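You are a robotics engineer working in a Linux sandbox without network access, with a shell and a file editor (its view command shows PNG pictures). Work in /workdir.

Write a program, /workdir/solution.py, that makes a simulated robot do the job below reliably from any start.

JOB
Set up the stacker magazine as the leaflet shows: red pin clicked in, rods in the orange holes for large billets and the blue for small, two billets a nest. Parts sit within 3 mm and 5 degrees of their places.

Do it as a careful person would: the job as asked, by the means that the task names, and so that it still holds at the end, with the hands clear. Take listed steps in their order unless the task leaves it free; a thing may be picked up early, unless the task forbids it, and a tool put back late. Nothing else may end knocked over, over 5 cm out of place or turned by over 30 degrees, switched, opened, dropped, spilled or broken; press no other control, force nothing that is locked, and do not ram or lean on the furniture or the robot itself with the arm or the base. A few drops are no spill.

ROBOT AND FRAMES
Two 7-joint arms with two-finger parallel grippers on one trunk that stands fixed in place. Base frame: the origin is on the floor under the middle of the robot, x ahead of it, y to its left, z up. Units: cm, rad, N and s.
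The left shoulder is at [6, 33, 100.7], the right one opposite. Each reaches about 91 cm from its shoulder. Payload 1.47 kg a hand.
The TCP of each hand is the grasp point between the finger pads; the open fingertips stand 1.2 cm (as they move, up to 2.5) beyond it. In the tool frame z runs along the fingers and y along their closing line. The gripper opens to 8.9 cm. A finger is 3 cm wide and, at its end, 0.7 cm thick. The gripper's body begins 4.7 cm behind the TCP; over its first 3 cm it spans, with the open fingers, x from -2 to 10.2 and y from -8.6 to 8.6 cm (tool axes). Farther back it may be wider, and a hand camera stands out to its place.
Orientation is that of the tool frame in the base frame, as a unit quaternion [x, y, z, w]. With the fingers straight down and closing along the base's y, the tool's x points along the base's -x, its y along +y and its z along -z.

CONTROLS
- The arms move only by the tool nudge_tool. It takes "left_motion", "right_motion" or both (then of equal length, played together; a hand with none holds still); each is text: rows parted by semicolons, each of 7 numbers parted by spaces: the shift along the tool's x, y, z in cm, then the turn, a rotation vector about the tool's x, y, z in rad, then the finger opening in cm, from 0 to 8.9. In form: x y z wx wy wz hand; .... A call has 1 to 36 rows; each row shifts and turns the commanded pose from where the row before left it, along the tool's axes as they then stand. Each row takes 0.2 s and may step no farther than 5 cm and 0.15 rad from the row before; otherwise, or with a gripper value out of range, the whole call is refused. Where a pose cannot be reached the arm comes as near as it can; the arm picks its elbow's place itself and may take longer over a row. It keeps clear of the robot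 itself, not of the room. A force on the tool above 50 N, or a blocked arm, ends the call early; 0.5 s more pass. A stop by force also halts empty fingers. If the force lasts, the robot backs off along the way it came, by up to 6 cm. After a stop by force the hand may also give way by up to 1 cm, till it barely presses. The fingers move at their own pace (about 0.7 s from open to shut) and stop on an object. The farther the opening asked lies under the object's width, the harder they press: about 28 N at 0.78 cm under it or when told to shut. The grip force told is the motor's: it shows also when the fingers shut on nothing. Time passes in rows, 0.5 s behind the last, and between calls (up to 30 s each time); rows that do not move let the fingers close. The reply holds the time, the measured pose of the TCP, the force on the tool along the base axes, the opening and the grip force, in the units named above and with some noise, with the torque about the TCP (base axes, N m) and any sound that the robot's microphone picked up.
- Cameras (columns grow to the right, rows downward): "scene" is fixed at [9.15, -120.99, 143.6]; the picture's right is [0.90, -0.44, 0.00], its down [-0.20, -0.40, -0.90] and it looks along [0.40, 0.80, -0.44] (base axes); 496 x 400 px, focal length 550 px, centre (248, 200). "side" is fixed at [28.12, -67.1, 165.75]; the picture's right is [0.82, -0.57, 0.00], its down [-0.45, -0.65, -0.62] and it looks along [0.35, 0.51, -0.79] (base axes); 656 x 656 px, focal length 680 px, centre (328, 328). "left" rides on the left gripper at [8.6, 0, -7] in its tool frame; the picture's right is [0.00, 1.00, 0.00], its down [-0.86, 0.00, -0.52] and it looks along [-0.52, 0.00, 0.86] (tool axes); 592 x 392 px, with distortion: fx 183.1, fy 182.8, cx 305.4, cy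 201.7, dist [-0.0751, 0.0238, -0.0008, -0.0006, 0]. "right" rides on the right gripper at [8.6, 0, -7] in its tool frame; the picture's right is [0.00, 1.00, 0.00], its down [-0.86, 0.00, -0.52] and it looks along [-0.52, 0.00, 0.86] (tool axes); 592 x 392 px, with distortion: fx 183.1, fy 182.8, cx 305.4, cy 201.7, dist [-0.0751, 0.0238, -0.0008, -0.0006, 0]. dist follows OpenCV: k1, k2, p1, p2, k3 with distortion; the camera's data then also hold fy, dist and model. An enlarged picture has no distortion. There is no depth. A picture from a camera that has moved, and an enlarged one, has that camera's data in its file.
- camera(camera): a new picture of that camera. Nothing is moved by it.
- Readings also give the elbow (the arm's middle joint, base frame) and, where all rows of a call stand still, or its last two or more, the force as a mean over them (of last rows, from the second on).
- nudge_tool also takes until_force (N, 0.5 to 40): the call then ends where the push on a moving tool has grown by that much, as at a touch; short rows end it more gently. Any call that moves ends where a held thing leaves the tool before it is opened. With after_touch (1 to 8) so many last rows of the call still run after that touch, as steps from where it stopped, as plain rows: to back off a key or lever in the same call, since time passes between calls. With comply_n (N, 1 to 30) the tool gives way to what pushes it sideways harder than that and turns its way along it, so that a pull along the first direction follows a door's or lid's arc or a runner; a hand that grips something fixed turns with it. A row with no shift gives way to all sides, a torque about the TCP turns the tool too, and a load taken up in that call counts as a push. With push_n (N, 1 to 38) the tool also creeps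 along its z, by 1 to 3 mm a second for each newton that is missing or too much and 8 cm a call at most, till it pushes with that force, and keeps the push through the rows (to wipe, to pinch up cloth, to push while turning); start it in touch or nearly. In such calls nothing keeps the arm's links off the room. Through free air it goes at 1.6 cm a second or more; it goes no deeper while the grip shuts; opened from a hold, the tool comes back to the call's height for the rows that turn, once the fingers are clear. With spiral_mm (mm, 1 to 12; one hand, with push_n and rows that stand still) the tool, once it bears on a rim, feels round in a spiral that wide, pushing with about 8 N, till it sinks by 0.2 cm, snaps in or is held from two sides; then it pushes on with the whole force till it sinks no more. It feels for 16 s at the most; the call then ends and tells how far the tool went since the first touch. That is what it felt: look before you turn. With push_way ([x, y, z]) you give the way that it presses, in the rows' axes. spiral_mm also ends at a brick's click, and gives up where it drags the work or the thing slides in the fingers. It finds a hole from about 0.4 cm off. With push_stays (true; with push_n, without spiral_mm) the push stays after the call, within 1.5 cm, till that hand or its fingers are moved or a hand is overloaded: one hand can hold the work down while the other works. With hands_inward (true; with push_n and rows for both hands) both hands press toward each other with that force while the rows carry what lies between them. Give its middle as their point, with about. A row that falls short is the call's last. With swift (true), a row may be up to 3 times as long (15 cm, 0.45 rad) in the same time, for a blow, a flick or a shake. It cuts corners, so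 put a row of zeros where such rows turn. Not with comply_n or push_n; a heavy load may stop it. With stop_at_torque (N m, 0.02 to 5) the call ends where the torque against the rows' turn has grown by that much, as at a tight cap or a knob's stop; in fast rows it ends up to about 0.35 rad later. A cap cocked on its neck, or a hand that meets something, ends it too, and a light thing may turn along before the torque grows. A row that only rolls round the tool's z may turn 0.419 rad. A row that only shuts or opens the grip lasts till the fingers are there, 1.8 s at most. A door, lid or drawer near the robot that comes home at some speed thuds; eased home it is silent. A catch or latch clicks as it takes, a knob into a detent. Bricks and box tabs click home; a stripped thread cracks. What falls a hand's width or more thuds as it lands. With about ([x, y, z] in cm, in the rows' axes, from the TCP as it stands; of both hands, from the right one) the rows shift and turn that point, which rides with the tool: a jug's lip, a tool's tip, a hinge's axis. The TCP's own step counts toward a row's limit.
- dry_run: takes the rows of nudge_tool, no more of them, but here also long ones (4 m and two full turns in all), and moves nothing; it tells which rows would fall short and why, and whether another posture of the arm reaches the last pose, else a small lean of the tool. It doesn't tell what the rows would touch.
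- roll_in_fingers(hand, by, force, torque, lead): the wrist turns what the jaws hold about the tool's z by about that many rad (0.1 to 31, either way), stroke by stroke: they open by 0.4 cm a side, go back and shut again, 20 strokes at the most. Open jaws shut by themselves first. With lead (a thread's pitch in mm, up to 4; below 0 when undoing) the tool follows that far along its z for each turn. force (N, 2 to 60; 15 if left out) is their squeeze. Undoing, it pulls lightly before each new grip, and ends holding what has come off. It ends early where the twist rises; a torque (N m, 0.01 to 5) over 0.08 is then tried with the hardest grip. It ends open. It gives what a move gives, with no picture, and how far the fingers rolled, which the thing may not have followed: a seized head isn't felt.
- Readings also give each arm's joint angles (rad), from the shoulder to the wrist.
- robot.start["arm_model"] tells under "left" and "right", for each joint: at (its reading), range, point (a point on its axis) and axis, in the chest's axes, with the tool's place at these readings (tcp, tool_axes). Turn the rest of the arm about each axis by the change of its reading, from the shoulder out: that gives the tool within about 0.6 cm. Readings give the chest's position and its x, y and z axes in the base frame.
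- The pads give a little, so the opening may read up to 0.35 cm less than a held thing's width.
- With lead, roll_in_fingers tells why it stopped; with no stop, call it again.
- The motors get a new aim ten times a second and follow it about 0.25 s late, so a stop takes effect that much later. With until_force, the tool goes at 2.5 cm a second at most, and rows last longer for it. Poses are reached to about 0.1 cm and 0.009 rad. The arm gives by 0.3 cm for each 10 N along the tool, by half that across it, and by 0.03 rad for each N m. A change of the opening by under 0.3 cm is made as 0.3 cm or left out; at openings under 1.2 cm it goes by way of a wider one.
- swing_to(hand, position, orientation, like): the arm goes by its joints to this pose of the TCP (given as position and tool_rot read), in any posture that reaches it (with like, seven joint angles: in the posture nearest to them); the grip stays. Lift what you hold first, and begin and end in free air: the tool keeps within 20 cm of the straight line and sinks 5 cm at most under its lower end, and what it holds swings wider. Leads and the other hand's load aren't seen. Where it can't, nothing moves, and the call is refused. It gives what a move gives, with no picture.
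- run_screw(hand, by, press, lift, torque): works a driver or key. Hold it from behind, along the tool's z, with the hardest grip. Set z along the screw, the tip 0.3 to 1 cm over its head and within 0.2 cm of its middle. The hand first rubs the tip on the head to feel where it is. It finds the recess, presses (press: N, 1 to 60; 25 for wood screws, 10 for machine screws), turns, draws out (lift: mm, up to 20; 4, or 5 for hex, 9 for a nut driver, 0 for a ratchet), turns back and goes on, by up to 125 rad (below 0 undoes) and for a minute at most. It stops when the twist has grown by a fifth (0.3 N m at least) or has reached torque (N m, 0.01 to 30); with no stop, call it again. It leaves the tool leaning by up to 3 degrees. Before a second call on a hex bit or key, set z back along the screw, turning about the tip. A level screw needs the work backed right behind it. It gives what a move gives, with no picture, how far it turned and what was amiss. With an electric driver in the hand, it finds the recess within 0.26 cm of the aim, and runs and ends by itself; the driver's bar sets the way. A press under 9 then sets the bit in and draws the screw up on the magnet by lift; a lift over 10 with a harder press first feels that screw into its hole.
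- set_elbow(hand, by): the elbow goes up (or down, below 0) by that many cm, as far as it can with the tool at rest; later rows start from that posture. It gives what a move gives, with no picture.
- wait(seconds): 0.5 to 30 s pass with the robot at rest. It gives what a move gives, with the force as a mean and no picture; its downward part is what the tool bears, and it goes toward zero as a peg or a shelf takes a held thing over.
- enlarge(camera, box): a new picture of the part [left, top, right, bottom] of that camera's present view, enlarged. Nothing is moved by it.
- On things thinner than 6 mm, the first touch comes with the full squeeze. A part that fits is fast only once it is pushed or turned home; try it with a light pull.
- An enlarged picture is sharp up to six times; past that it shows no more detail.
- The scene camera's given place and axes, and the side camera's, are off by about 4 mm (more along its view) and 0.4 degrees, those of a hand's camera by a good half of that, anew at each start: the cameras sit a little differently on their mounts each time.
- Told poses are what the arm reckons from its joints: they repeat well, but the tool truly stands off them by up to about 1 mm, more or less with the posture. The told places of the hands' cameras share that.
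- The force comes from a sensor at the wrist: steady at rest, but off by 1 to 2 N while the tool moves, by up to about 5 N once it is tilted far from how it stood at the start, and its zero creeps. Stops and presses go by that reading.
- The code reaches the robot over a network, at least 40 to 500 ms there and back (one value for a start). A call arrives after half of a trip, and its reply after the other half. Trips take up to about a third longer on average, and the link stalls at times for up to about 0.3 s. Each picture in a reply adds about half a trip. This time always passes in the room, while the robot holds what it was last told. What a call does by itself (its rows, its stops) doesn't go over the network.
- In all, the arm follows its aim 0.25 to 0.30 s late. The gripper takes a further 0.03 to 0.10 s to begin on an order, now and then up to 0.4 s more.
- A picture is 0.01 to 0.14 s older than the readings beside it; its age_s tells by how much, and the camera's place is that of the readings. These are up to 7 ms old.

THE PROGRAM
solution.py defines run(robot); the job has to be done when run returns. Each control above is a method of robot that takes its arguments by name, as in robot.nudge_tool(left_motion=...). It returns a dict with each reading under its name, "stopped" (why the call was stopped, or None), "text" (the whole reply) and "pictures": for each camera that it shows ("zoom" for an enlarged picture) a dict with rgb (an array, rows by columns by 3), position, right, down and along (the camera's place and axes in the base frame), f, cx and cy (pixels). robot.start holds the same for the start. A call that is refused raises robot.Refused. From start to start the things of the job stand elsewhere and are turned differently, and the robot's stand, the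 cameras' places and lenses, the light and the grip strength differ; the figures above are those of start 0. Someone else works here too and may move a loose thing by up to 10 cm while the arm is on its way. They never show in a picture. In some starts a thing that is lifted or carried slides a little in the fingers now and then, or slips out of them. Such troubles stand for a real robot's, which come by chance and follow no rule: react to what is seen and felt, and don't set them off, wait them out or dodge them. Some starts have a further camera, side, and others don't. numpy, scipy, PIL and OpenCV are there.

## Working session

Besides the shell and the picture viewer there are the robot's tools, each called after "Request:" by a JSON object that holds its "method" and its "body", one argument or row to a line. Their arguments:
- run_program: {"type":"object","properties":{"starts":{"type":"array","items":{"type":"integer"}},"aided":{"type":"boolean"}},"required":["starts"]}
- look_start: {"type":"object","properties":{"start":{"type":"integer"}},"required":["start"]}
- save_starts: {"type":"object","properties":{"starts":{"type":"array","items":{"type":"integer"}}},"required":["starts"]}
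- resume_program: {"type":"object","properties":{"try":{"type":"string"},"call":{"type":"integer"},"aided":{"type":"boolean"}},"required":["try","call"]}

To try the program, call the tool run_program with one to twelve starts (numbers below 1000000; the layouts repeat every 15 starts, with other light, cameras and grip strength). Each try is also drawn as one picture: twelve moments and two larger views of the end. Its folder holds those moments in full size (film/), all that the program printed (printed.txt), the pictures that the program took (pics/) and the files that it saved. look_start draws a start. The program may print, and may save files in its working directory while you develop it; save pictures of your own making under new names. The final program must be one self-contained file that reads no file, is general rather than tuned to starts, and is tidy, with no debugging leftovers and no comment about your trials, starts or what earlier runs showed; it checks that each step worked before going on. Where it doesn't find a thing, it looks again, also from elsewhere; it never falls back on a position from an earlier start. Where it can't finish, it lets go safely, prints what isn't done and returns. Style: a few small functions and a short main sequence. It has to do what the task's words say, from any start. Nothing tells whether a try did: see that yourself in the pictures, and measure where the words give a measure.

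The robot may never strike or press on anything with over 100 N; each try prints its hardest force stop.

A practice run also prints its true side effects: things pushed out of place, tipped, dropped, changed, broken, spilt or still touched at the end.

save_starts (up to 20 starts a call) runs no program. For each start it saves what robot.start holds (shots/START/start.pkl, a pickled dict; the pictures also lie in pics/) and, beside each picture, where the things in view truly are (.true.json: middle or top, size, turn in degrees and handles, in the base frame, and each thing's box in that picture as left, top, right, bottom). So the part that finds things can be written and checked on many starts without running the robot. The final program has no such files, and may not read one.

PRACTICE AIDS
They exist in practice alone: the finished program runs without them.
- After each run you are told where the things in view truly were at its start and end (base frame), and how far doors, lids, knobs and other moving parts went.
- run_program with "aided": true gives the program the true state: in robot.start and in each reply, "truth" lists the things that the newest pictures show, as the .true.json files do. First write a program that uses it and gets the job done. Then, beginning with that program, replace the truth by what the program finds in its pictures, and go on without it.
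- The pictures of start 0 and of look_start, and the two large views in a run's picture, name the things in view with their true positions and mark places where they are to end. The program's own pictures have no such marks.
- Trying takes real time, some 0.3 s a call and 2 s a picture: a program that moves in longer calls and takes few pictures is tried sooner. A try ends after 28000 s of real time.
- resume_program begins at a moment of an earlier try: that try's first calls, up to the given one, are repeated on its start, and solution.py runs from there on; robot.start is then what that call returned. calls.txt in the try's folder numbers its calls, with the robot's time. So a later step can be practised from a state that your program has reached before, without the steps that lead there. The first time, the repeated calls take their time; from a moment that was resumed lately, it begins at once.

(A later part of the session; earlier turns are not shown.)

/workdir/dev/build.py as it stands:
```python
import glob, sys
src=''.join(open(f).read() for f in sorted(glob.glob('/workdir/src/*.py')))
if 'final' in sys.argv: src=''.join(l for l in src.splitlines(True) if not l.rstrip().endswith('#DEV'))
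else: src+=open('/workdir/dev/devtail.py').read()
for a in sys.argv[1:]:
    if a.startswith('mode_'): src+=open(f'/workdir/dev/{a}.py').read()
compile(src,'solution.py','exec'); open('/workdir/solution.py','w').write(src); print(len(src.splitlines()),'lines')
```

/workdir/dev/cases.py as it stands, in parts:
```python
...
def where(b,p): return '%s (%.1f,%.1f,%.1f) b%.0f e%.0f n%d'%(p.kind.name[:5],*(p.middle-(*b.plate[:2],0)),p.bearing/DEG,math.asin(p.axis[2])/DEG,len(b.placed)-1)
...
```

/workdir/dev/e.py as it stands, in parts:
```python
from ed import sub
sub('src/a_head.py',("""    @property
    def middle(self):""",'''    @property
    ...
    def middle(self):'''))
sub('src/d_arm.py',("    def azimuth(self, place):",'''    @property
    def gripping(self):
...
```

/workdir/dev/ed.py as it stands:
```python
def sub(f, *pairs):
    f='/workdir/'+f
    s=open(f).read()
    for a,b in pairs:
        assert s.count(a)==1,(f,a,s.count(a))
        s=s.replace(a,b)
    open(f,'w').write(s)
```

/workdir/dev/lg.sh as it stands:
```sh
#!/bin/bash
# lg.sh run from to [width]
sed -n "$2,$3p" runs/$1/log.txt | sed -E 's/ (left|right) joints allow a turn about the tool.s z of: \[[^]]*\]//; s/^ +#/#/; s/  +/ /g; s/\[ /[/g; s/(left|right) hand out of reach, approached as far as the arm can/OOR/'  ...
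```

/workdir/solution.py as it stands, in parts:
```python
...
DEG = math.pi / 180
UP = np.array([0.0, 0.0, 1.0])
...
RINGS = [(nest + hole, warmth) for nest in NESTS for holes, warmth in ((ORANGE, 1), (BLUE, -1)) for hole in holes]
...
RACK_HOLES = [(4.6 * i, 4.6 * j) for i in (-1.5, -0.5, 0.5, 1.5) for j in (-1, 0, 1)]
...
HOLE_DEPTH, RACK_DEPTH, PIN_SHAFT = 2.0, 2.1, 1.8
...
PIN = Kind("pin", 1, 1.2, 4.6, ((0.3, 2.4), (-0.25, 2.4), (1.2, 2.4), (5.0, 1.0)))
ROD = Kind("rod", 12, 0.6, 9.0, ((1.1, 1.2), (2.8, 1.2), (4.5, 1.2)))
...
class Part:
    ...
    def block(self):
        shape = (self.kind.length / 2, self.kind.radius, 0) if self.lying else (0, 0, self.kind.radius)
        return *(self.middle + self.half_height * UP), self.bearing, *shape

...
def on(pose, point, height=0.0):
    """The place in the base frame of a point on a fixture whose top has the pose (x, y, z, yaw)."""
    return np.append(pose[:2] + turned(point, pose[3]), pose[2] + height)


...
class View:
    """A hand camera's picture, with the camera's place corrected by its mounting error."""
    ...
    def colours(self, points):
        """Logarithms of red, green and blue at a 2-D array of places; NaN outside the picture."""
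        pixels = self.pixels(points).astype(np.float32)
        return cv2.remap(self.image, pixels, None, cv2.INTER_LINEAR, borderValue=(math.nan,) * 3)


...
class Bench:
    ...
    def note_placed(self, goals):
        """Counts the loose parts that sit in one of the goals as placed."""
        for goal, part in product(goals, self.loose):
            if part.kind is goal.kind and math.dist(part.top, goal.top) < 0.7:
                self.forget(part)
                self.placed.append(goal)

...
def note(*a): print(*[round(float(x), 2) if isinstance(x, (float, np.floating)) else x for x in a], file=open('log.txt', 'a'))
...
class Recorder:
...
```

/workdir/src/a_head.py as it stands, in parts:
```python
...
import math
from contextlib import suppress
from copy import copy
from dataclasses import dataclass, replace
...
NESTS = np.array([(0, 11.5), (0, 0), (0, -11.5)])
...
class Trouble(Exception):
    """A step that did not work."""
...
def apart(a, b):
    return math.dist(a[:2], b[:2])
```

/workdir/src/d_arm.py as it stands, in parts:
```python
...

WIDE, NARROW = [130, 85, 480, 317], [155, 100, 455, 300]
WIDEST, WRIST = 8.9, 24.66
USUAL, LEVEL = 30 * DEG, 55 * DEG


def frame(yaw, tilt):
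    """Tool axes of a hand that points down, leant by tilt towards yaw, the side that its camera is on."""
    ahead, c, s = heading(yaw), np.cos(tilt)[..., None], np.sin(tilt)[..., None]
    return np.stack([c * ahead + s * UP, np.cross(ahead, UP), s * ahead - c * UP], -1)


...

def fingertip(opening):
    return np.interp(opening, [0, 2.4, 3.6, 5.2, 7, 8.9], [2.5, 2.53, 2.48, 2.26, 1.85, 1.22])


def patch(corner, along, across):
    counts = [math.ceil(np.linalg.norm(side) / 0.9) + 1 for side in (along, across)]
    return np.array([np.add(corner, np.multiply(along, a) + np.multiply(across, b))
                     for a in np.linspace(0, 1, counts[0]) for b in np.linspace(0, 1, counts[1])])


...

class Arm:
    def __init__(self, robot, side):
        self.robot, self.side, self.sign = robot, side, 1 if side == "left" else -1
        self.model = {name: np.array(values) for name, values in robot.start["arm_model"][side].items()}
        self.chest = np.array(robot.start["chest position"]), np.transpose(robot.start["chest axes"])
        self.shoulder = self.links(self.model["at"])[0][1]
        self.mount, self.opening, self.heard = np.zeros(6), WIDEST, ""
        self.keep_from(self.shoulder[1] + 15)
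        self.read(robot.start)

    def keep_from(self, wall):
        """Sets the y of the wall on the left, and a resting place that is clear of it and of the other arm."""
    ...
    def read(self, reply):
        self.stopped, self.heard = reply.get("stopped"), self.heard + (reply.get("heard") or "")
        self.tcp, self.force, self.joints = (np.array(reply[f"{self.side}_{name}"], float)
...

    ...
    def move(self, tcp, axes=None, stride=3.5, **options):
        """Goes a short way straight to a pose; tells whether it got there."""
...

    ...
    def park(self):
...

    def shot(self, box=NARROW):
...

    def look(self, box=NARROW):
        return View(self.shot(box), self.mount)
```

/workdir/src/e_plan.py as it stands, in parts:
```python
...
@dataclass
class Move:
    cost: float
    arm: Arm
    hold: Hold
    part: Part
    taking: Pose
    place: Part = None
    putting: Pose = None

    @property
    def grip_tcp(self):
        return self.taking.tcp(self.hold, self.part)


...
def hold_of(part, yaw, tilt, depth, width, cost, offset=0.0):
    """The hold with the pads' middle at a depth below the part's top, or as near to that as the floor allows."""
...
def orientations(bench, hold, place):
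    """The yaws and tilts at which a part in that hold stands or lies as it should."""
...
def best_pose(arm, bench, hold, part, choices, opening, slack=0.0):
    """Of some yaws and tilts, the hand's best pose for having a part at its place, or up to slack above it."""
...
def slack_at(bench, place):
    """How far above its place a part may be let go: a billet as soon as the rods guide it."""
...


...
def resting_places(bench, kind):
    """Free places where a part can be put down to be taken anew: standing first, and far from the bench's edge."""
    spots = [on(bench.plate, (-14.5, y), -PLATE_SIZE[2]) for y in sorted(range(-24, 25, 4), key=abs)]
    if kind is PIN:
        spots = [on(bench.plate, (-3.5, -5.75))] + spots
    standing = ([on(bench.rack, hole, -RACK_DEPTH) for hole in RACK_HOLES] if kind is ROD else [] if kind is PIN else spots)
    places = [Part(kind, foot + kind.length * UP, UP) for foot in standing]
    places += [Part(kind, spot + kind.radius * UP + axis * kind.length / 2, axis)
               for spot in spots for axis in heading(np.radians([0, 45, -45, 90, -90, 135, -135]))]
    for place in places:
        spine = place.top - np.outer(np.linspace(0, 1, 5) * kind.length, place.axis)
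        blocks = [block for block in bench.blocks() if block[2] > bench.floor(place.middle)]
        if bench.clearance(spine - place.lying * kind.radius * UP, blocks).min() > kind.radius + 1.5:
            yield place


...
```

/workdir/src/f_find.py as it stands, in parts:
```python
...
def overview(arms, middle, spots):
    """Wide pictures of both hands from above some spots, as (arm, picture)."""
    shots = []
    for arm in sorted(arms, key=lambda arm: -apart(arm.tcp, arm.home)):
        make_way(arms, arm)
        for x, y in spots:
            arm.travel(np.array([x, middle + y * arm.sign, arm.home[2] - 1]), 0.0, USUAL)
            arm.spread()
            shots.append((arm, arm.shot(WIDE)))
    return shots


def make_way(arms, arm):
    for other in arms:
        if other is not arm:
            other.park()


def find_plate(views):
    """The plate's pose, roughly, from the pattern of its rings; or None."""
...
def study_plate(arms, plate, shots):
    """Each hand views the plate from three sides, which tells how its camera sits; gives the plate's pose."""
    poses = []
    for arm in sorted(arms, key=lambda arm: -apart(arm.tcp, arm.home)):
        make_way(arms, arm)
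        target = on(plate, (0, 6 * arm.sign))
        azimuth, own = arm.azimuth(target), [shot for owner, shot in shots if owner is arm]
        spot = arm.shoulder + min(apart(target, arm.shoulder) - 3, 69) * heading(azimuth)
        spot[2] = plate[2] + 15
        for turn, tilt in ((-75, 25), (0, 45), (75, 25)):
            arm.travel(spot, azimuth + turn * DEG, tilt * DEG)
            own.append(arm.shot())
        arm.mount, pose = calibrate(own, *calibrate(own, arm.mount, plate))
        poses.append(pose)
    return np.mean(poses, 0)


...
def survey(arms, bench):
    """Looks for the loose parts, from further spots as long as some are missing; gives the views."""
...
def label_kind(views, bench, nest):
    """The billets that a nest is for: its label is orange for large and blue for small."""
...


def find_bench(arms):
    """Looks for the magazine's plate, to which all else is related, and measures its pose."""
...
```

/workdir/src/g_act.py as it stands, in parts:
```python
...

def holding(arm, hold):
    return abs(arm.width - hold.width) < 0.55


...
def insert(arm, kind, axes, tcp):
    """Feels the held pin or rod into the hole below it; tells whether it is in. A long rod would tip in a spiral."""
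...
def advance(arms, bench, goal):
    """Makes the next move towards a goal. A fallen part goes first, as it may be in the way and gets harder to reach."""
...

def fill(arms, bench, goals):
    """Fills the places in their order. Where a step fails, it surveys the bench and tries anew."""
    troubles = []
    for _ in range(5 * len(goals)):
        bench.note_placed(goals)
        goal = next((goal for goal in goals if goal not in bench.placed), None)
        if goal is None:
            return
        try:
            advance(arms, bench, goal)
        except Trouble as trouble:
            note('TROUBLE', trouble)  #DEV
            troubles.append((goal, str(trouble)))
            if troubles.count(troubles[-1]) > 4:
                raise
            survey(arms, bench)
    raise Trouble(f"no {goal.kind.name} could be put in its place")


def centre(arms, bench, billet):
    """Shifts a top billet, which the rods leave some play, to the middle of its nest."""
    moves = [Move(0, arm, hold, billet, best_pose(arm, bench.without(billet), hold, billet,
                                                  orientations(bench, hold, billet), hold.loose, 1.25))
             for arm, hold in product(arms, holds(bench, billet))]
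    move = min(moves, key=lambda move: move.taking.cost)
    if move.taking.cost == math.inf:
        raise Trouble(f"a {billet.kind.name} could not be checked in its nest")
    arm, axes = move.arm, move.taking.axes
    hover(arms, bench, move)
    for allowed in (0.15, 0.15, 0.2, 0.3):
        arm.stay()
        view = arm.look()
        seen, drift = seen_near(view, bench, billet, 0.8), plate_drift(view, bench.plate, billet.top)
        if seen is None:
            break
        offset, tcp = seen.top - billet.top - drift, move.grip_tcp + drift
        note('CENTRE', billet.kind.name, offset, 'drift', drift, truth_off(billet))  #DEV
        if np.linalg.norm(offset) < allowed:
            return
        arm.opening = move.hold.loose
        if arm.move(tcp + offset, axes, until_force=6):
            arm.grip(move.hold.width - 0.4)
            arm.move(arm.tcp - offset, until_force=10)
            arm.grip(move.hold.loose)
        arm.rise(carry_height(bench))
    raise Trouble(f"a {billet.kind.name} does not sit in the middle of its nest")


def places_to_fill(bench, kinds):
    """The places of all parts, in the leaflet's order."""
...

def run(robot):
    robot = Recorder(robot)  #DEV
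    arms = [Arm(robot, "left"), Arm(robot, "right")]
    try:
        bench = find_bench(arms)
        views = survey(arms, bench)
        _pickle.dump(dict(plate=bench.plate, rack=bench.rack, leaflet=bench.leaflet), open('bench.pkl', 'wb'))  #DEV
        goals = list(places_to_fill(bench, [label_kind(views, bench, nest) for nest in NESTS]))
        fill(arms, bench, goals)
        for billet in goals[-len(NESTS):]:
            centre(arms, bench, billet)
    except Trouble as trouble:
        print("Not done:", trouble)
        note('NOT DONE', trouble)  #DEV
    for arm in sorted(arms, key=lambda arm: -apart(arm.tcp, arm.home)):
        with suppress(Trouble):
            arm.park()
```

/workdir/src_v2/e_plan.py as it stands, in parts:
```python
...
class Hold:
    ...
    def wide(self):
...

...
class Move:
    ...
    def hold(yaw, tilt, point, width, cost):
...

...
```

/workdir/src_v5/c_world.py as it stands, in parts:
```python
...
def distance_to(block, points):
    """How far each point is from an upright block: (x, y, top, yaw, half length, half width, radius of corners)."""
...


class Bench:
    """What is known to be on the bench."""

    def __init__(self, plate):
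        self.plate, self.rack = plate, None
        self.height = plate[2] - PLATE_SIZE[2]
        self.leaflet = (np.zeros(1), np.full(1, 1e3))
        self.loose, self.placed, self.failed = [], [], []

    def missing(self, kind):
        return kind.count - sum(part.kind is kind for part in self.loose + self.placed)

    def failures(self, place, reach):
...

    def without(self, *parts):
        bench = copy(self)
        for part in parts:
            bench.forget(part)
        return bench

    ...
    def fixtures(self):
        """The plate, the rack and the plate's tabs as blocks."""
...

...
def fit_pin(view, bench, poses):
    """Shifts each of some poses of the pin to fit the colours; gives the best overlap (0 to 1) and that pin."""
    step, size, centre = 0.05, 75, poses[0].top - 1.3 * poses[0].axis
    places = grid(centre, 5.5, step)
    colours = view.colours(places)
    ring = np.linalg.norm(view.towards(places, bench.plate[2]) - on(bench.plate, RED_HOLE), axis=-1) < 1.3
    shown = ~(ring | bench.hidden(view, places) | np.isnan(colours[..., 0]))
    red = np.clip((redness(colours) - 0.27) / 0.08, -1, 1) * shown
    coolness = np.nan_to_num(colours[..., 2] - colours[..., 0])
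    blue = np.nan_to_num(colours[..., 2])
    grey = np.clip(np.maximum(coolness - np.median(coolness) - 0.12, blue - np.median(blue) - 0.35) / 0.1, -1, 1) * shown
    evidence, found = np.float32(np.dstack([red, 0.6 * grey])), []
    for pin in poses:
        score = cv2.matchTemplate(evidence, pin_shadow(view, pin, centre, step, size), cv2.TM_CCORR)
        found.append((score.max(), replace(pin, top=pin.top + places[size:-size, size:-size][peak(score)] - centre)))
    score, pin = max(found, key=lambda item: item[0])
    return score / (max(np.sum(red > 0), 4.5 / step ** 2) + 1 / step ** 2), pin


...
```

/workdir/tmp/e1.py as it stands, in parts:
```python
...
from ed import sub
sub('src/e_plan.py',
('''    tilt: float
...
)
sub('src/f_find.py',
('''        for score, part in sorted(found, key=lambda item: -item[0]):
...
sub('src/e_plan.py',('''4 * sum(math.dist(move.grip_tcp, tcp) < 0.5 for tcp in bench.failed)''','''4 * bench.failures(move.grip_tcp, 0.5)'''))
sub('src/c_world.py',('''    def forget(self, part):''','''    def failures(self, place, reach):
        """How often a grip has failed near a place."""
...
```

```bash
cd /workdir && python - <<'E'
import re,glob,collections
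for f in sorted(glob.glob('runs/027_*/log.txt')):
    L=open(f).readlines(); kind=None
    for i,l in enumerate(L):
        if l.startswith('MOVE'): kind=l.split()[2]; n=0; mv=l; 
        if 'aim:' in l: am=l
        m=re.match(r'\s+put: short by \[(.*)\]',l)
        if m and kind=='rod':
            z=float(m[1].split()[2]); n+=1
            if z>.3 and n==1: print(f[5:17],i,re.sub(' +',' ',mv.strip())[:110],am.split('drift')[1].strip())
            if z>.3 or n>1: print('     ',l.strip())
E
bash dev/lg.sh 024_start64 1630 1652 170
```

```text
027_start103 198 MOVE left rod [77. 14.31 83.45] y-15 t30 w 1.2 -> [68.64 -2.07 84.25] y-30 t30 rise 0.0 cost -5.86 real 369 [ 0.09 -0.03  0.  ]
      put: short by [0.06 0.03 1.78]
027_start103 296 MOVE left rod [67.8 23.53 83.45] y-7 t30 w 1.2 -> [ 70.2 -11.78 84.25] y-15 t30 rise 0.0 cost -5.18 real 540 [ 0.06 -0.03  0.  ]
      put: short by [0.04 0.04 1.68]
027_start103 397 MOVE left rod [63.18 23.51 83.45] y-7 t40 w 1.2 -> [ 72.01 -21.73 84.25] y-37 t40 rise 0.0 cost -3.26 real 696 [0.06 0.   0.  ]
      put: short by [ 0.   -0.07  1.81]
027_start104 317 MOVE left rod [63.18 33.6 83.43] y-8 t40 w 1.2 -> [ 75.35 -15.01 84.23] y-38 t40 rise 0.0 cost -5.03 real 538 [0. 0. 0.]
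      put: short by [-0.   -0.05  1.52]
027_start105 359 MOVE left rod [72.34 19.4 83.42] y-15 t30 w 1.2 -> [ 70.19 -10.29 84.22] y-7 t30 rise 0.0 cost -4.23 real 619 [-0.02 -0.03  0.  ]
      put: short by [0.05 0.02 1.63]
027_start109 234 MOVE left rod [63.17 28.48 83.52] y-8 t40 w 1.2 -> [ 73.8 -10.33 84.32] y-8 t40 rise 0.0 cost -3.67 real 390 [ 0.05 -0.09  0.  ]
      put: short by [0.07 0.11 1.66]
#1211 t2536 r [65.5 -17.83 90.96] y0 t30 w8.88/8.9 F [-0. -0. 1.] {'swing': 0.01} E-29
#1212 shot right
 circle [66.07 -17.83 81.18] off [0.13 -0.03] r 2.569 of 2.60 score 0.85 share 0.98 True
MOVE right large billet [66.2 -17.86 81.18] y0 t30 w 5.2 -> [71.88 2.97 85.18] y45 t30 rise 0.2 cost 4.92 real 4761
#1213 t2540 r [65.67 -17.85 85.67] y0 t30 w7.41/7.4 F [0. -0. 1.] {'until_force': 8} E-28
#1214 shot right
 circle [66.2 -17.86 81.18] off [-0.03 0.04] r 2.565 of 2.60 score 0.79 share 1.00 True
#1215 t2543 r [65.66 -17.86 81.59] y0 t30 w7.41/7.4 F [0. -0. 1.] {'until_force': 6} E-27
#1216 t2544 r [65.66 -17.82 81.61] y0 t30 w5.17/4.3 F [0. 1. 1.] E-27 HELD [-0.73 0.08 2.36] tilt 0
#1217 t2545 r [65.64 -17.83 90.99] y0 t30 w5.17/4.3 F [0. -0. -1.] E-29 HELD [-0.79 0.06 2.3 ] tilt 0
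#1218 t2548 r [71.47 2.64 90.98] y45 t30 w5.17/4.3 F [0. -0. -2.] {'swing': 0.02} E-24 HELD [-0.83 0.06 2.27] tilt 0
#1219 t2549 r [71.47 2.59 90.97] y45 t30 w5.17/4.3 F [0. -0. -2.] E-24 HELD [-0.85 0.09 2.25] tilt 0
#1220 shot right
 circle [71.85 2.97 90.54] off [-0.05 -0.07] r 2.562 of 2.60 score 0.55 share 0.88 True
 aim: held off (tool) [-0.08 0.02 -0.04] drift [0. 0. 0.]
#1221 t2550 r [71.59 2.65 90.99] y45 t30 w5.17/4.3 F [0. -0. -2.] E-24 HELD [-0.79 0.11 2.3 ] tilt 0
#1222 t2553 r [71.57 2.65 86.79] y45 t30 w5.17/4.3 F [0. -0. -2.] {'until_force': 6} E-24 HELD [-3.14 0.34 6.15] tilt 14 HELD [-0.86 0.06 2.27] tilt 3 stopped in row 3 (r
 put: short by [0.02 -0.01 0.93]
TROUBLE a large billet did not get to its place
#1223 t2555 r [71.56 2.66 91.04] y45 t30 w5.17/4.3 F [0. -0. -2.] E-24 HELD [-0.83 0.07 2.23] tilt 3
#1224 t2557 r [65.57 -17.88 90.96] y0 t30 w5.17/4.3 F [0. -0. -1.] {'swing': 0.01} E-29 HELD [-0.85 0.03 2.35] tilt 3
#1225 t2562 r [65.72 -17.9 81.75] y0 t30 w5.17/4.3 F [1. -0. -0.] {'until_force': 6} E-26 HELD [-0.81 0.1 2.36] tilt 3
#1226 t2563 r [65.69 -17.89 81.64] y0 t30 w6.12/6.1 F [-0. 0. 1.] E-27
```

```bash
cd /workdir && python - <<'E'
import sys; sys.path.insert(0,'dev')
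from ed import sub
sub('src/a_head.py',('''from contextlib import suppress
''','''from collections import Counter
from contextlib import contextmanager, suppress
'''))
sub('src/f_find.py',('''    shots = []
    for arm in sorted(arms, key=lambda arm: -apart(arm.tcp, arm.home)):
''','''    shots = []
    for arm in busy_first(arms):
'''),('''    poses = []
    for arm in sorted(arms, key=lambda arm: -apart(arm.tcp, arm.home)):
''','''    poses = []
    for arm in busy_first(arms):
'''),('''def make_way(arms, arm):
    for other in arms:
        if other is not arm:
            other.park()


''',''))
open('src/d_arm.py','a').write('''

def busy_first(arms):
    return sorted(arms, key=lambda arm: -apart(arm.tcp, arm.home))


def make_way(arms, arm):
    for other in arms:
        if other is not arm:
            other.park()

''')
s=open('src/g_act.py').read()
a=s.index('def fill('); b=s.index('def centre(')
s=s[:a]+'''def fill(arms, bench, goals):
    """Fills the places in their order. Where a step fails, it surveys the bench and tries anew."""
    troubles = Counter()
    for _ in range(5 * len(goals)):
        bench.note_placed(goals)
        empty = [goal for goal in goals if goal not in bench.placed]
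        if not empty:
            return
        try:
            advance(arms, bench, empty[0])
        except Trouble as trouble:
            note('TROUBLE', trouble)  #DEV
            print(f"Looking again: {trouble}")
            troubles[empty[0], str(trouble)] += 1
            if max(troubles.values()) > 4:
                break
            survey(arms, bench)
    counts = Counter(goal.kind.name for goal in empty)
    raise Trouble("still to go in: " + ", ".join(f"{count} x {name}" for name, count in counts.items()))


'''+s[b:]
a=s.index('def run(')
s=s[:a]+'''@contextmanager
def reported(robot):
    """Prints what isn't done if the steps inside fail, and goes on behind them."""
    try:
        yield
    except (Trouble, robot.Refused) as trouble:
        print("Not done:", trouble)
        note('NOT DONE', trouble)  #DEV


def run(robot):
    robot = Recorder(robot)  #DEV
    arms = [Arm(robot, "left"), Arm(robot, "right")]
    with reported(robot):
        bench = find_bench(arms)
        views = survey(arms, bench)
        _pickle.dump(dict(plate=bench.plate, rack=bench.rack, leaflet=bench.leaflet), open('bench.pkl', 'wb'))  #DEV
        goals = list(places_to_fill(bench, [label_kind(views, bench, nest) for nest in NESTS]))
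        fill(arms, bench, goals)
        for billet in goals[-len(NESTS):]:
            with reported(robot):
                centre(arms, bench, billet)
    for arm in busy_first(arms):
        with reported(robot):
            arm.park()
'''
open('src/g_act.py','w').write(s)
E
python dev/build.py final; awk 'length>120{print FILENAME":"NR": "length}' solution.py; python -m pyflakes solution.py; python -m pycodestyle --max-line-length=120 solution.py 2>&1 | head -30
```

```text
1351 lines
solution.py:392: 122
solution.py:445: 121
solution.py:502: 123
solution.py:529: 123
solution.py:741: 128
solution.py:820: 121
solution.py:832: 124
solution.py:979: 126
solution.py:980: 124
solution.py:1244: 121
solution.py:1257: 121
python3.13: No module named pycodestyle
python3.13: No module named pyflakes
```

```bash
cd /workdir && awk 'length>120{print NR": "$0}' solution.py; python - <<'E'
import ast,collections,re
src=open('solution.py').read(); t=ast.parse(src)
names=collections.Counter(re.findall(r'[A-Za-z_]\w*',src))
print([n for n,c in names.items() if c==1 and re.search(r'(def|class|import|^|, )\s*'+n+r'\b\s*(\(|=|,.*=|$)',src,re.M) and (n.isupper() or re.search(r'(def|class|import) '+n+r'\b',src))])
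F=[(n.end_lineno-n.lineno+1,n.name) for n in ast.walk(t) if isinstance(n,ast.FunctionDef)]
print(len(F),sorted(F)[::-1][:12])
print([n.name for n in ast.walk(t) if isinstance(n,ast.FunctionDef) and not ast.get_docstring(n)])
print(re.findall(r'\n\n\n\n.*',src))
E
```

```text
392:         return np.max([np.where(distance_to(block, feet) < 0, block[2], self.height) for block in self.fixtures()[:2]], 0)
445:     grey = np.clip(np.maximum(coolness - np.median(coolness) - 0.12, blue - np.median(blue) - 0.35) / 0.1, -1, 1) * shown
502:                              for thickness, back, length in ((0, 0, 5), (0.7, 0, 0.9), (1.45, 1.3, 1.8), (1.7, 3.3, 1.7))])
529:         self.width, self.axes = reply[self.side + "_width"], Rotation.from_quat(reply[self.side + "_tool_rot"]).as_matrix()
741:         found += [hold_of(part, part.bearing + turn * DEG, tilt * DEG, kind.length / 2, kind.length, 8, lift * kind.radius * UP)
820:                 known[key] = best_pose(move.arm, bench.without(move.part), hold, place, orientations(bench, hold, place),
832:     standing = ([on(bench.rack, hole, -RACK_DEPTH) for hole in RACK_HOLES] if kind is ROD else [] if kind is PIN else spots)
979:     tops = [-ROD.length * frame(yaw, tilt)[:, 2] for yaw, tilt in product(np.arange(36) * 10 * DEG, np.radians([16, 24, 31]))]
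980:     for mouth in [on(bench.plate, point, -0.4) for point, _ in RINGS] + [on(bench.rack, hole, -0.4) for hole in RACK_HOLES]:
1244:     """Takes some rods back to the rack, and then the fallen part that they were in the way of out to a resting place."""
1257:     """Makes the next move towards a goal. A fallen part goes first, as it may be in the way and gets harder to reach."""
['run']
136 [(29, 'best_pose'), (27, 'holds'), (26, 'centre'), (22, 'take'), (19, 'put'), (18, 'fill'), (17, 'fit_pin'), (17, 'carry_out'), (16, 'straighten'), (15, 'study_plate'), (15, 'press_home'), (15, 'outline_scores')]
['heading', 'unit', 'turned', 'at_height', 'apart', 'peak', 'wrapped', 'fingertip', 'patch', 'busy_first', 'make_way', 'holding', 'run', 'lying', 'middle', 'bearing', 'half_height', 'block', 'flipped', '__init__', 'pixels', 'misfit', '__init__', 'missing', 'forget', 'without', 'on_plate', 'blocks', '__init__', 'read', 'gripping', 'azimuth', 'stay', 'grip', 'spread', 'rise', 'park', 'shot', 'look', 'top', 'loose', 'axes', 'tcp', 'grip_tcp', 'met', 'misfit']
['\n\n\n\ndef busy_first(arms):', '\n\n\n\n# ---------------------------------------------------------------- looking over the bench']
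```

```bash
cd /workdir && python - <<'E'
import sys; sys.path.insert(0,'dev')
from ed import sub
sub('src/c_world.py',('''        return np.max([np.where(distance_to(block, feet) < 0, block[2], self.height) for block in self.fixtures()[:2]], 0)
''','''        tops = [np.where(distance_to(block, feet) < 0, block[2], self.height) for block in self.fixtures()[:2]]
        return np.max(tops, 0)
'''),('''    coolness = np.nan_to_num(colours[..., 2] - colours[..., 0])
    blue = np.nan_to_num(colours[..., 2])
    grey = np.clip(np.maximum(coolness - np.median(coolness) - 0.12, blue - np.median(blue) - 0.35) / 0.1, -1, 1) * shown
''','''    coolness, blue = np.nan_to_num([colours[..., 2] - colours[..., 0], colours[..., 2]])
    steely = np.maximum(coolness - np.median(coolness) - 0.12, blue - np.median(blue) - 0.35)
    grey = np.clip(steely / 0.1, -1, 1) * shown
'''),('''    """What is known to be on the bench."""
''','''    """What is known to be on the bench: the fixtures' poses, the loose and the placed parts, and where grips failed."""
'''),('''    def missing(self, kind):
''','''    def missing(self, kind):
        """How many parts of a kind are not accounted for."""
'''),('''    def without(self, *parts):
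''','''    def without(self, *parts):
        """The bench as it would be with those parts taken away."""
'''))
sub('src/d_arm.py',('''WIDE, NARROW = [130, 85, 480, 317], [155, 100, 455, 300]
WIDEST, WRIST = 8.9, 24.66
USUAL, LEVEL = 30 * DEG, 55 * DEG
''','''WIDE, NARROW = [130, 85, 480, 317], [155, 100, 455, 300]  # boxes of a hand's picture that are enlarged
WIDEST, WRIST = 8.9, 24.66  # the widest opening; how far the wrist lies behind the TCP
USUAL, LEVEL = 30 * DEG, 55 * DEG  # tilts: where the camera looks straight down; beyond which the hand counts as level
FINGER = ((0, 0, 5), (0.7, 0, 0.9), (1.45, 1.3, 1.8), (1.7, 3.3, 1.7))  # faces: thickness, start from the tip, length
'''),('''                             for thickness, back, length in ((0, 0, 5), (0.7, 0, 0.9), (1.45, 1.3, 1.8), (1.7, 3.3, 1.7))])
''','''                             for thickness, back, length in FINGER])
'''),('''        self.width, self.axes = reply[self.side + "_width"], Rotation.from_quat(reply[self.side + "_tool_rot"]).as_matrix()
''','''        self.width = reply[self.side + "_width"]
        self.axes = Rotation.from_quat(reply[self.side + "_tool_rot"]).as_matrix()
'''),('''def fingertip(opening):
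''','''def fingertip(opening):
    """How far the fingertips stand beyond the TCP."""
'''),('''def patch(corner, along, across):
''','''def patch(corner, along, across):
    """Points that cover a parallelogram."""
'''),('''class Arm:
''','''class Arm:
    """One arm: its last readings, its kinematics, its moves and its camera."""

'''),('''        return View(self.shot(box), self.mount)



def busy_first(arms):
''','''        return View(self.shot(box), self.mount)


def busy_first(arms):
    """The arms, beginning with the one that is away from its resting place."""
'''),('''def make_way(arms, arm):
''','''def make_way(arms, arm):
    """Parks the other arm."""
'''),('''    def look(self, box=NARROW):
        return View(self.shot(box), self.mount)''','''    def look(self):
        return View(self.shot(), self.mount)'''))
sub('src/e_plan.py',('''        found += [hold_of(part, part.bearing + turn * DEG, tilt * DEG, kind.length / 2, kind.length, 8, lift * kind.radius * UP)
                  for turn, tilt, lift in product((90, -90), (0, 15, 30), (0.5, 0.8, 0.95))]
''','''        found += [hold_of(part, part.bearing + turn * DEG, tilt * DEG, kind.length / 2, kind.length, 8, lift * UP)
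                  for turn, tilt, lift in product((90, -90), (0, 15, 30), np.multiply((0.5, 0.8, 0.95), kind.radius))]
'''),('''                known[key] = best_pose(move.arm, bench.without(move.part), hold, place, orientations(bench, hold, place),
                                       hold.loose, slack_at(bench, place))
''','''                known[key] = best_pose(move.arm, bench.without(move.part), hold, place,
                                       orientations(bench, hold, place), hold.loose, slack_at(bench, place))
'''),('''    if kind is PIN:
        spots = [on(bench.plate, (-3.5, -5.75))] + spots
    standing = ([on(bench.rack, hole, -RACK_DEPTH) for hole in RACK_HOLES] if kind is ROD else [] if kind is PIN else spots)
    places''','''    standing = [on(bench.rack, hole, -RACK_DEPTH) for hole in RACK_HOLES] if kind is ROD else spots
    if kind is PIN:
        standing, spots = [], [on(bench.plate, (-3.5, -5.75))] + spots
    places'''),('''class Move:
''','''class Move:
    """One part's way: the arm and hold that take it, and the place that it is put in."""
'''))
s=open('src/e_plan.py').read().rstrip('\n')+'\n'; open('src/e_plan.py','w').write(s)
sub('src/f_find.py',('''    tops = [-ROD.length * frame(yaw, tilt)[:, 2] for yaw, tilt in product(np.arange(36) * 10 * DEG, np.radians([16, 24, 31]))]
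    for mouth in [on(bench.plate, point, -0.4) for point, _ in RINGS] + [on(bench.rack, hole, -0.4) for hole in RACK_HOLES]:
''','''    tops = [-ROD.length * frame(yaw * DEG, tilt * DEG)[:, 2] for yaw, tilt in product(range(0, 360, 10), (16, 24, 31))]
    holes = [(bench.plate, hole) for hole, _ in RINGS] + [(bench.rack, hole) for hole in RACK_HOLES]
    for mouth in (on(fixture, hole, -0.4) for fixture, hole in holes):
'''))
sub('src/g_act.py',('''"""Takes some rods back to the rack, and then the fallen part that they were in the way of out to a resting place."""''','''"""Takes some rods back to the rack, and then the fallen part among them out to a resting place."""'''),
('''"""Makes the next move towards a goal. A fallen part goes first, as it may be in the way and gets harder to reach."""''','''"""Makes the next move towards a goal. A fallen part goes first, before it is hemmed in by others."""'''),
('''def holding(arm, hold):
''','''def holding(arm, hold):
    """Whether the fingers stand as far apart as the part is wide."""
'''))
E
python dev/build.py final; awk 'length>120{print NR": "$0}' solution.py; python - <<'E'
import re
src=open('/workdir/solution.py').read()
print(re.findall(r'\n\n\n\n.*',src), re.findall(r'[^\n]\n\n# ---.*',src), re.findall(r'[^\n]\n# ---.*',src))
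import sys; sys.path.insert(0,'/workdir')
import solution as s, numpy as np
print(s.frame(0.3,0.2).shape, s.frame(10*s.DEG,16*s.DEG)[:,2])
E
timeout 500 python dev/t6.py 15 17 23 2>&1 | cut -c1-200
```

```text
1362 lines
[] [']\n\n# ---------------------------------------------------------------- looking over the bench'] []
(3, 3) [ 0.27144981  0.04786392 -0.9612617 ]
15 rack 24 15s worst 4 p:l t30 y51 c1.6>t30 y0 c1.7 STAGE w2.4 [60. -8.] 0 | p:r t-15 y-0 c2.7>t75 y30 c2.5 | lrllllllllllrlrrrrrr
17 rack 29 15s worst 3 p:r t20 y0 c2.3>t20 y27 c3.5 r0.2 STAGE w4.8 [67. -8.] 135 | p:r t-15 y135 c7.2>t75 y30 c2.5 | rrllllllllllllrrlrrr
23 rack 14 15s worst 3 p:r t0 y180 c6.4>t0 y24 c4.1 r0.2 STAGE w4.8 [ 69. -22.] 90 | p:r t-15 y90 c6.5>t75 y15 c2.5 | rrllllrrlrrrrrlrrrrr
```

```bash
cd /workdir && echo >> src/e_plan.py && python dev/build.py final && grep -n -B3 '^# ----' solution.py | cut -c1-80 | head -40; cp -r src src_v6; python dev/build.py; cat > dev/sum.sh <<'E'
#!/bin/bash
# sum.sh batch : troubles of each run
for d in runs/$1_start*; do echo "== ${d#runs/} snap $(grep -c snap $d/log.txt) pop $(grep -c 'pop' $d/log.txt) centred $(grep -c CENTRE $d/log.txt) $(grep -n 'TROUBLE\|FOUND\|DIG\|STRAIGHTEN\|NOT DONE\|thud' $d/log.txt | sed -E 's/ +/ /g; s/TROUBLE //' | cut -c1-70 | head -${2:-14} | tr '\n' '|')"; done
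E
```

```text
1363 lines
116-    return math.dist(a[:2], b[:2])
117-
118-
119:# ---------------------------------------------------------------- seeing
--
318-    return fit.x[:6], fit.x[6:]
319-
320-
321:# ---------------------------------------------------------------- the bench
--
470-    return [loose_pin(view, bench, view.towards(patch, bench.floor(patch) + 
471-
472-
473:# ---------------------------------------------------------------- the arms
--
647-            other.park()
648-
649-
650:# ---------------------------------------------------------------- choosing 
--
884-    return met(move) if move else []
885-
886-
887:# ---------------------------------------------------------------- looking o
--
1052-    raise Trouble("the magazine's plate was not found")
1053-
1054-
1055:# ---------------------------------------------------------------- handling
1442 lines
```

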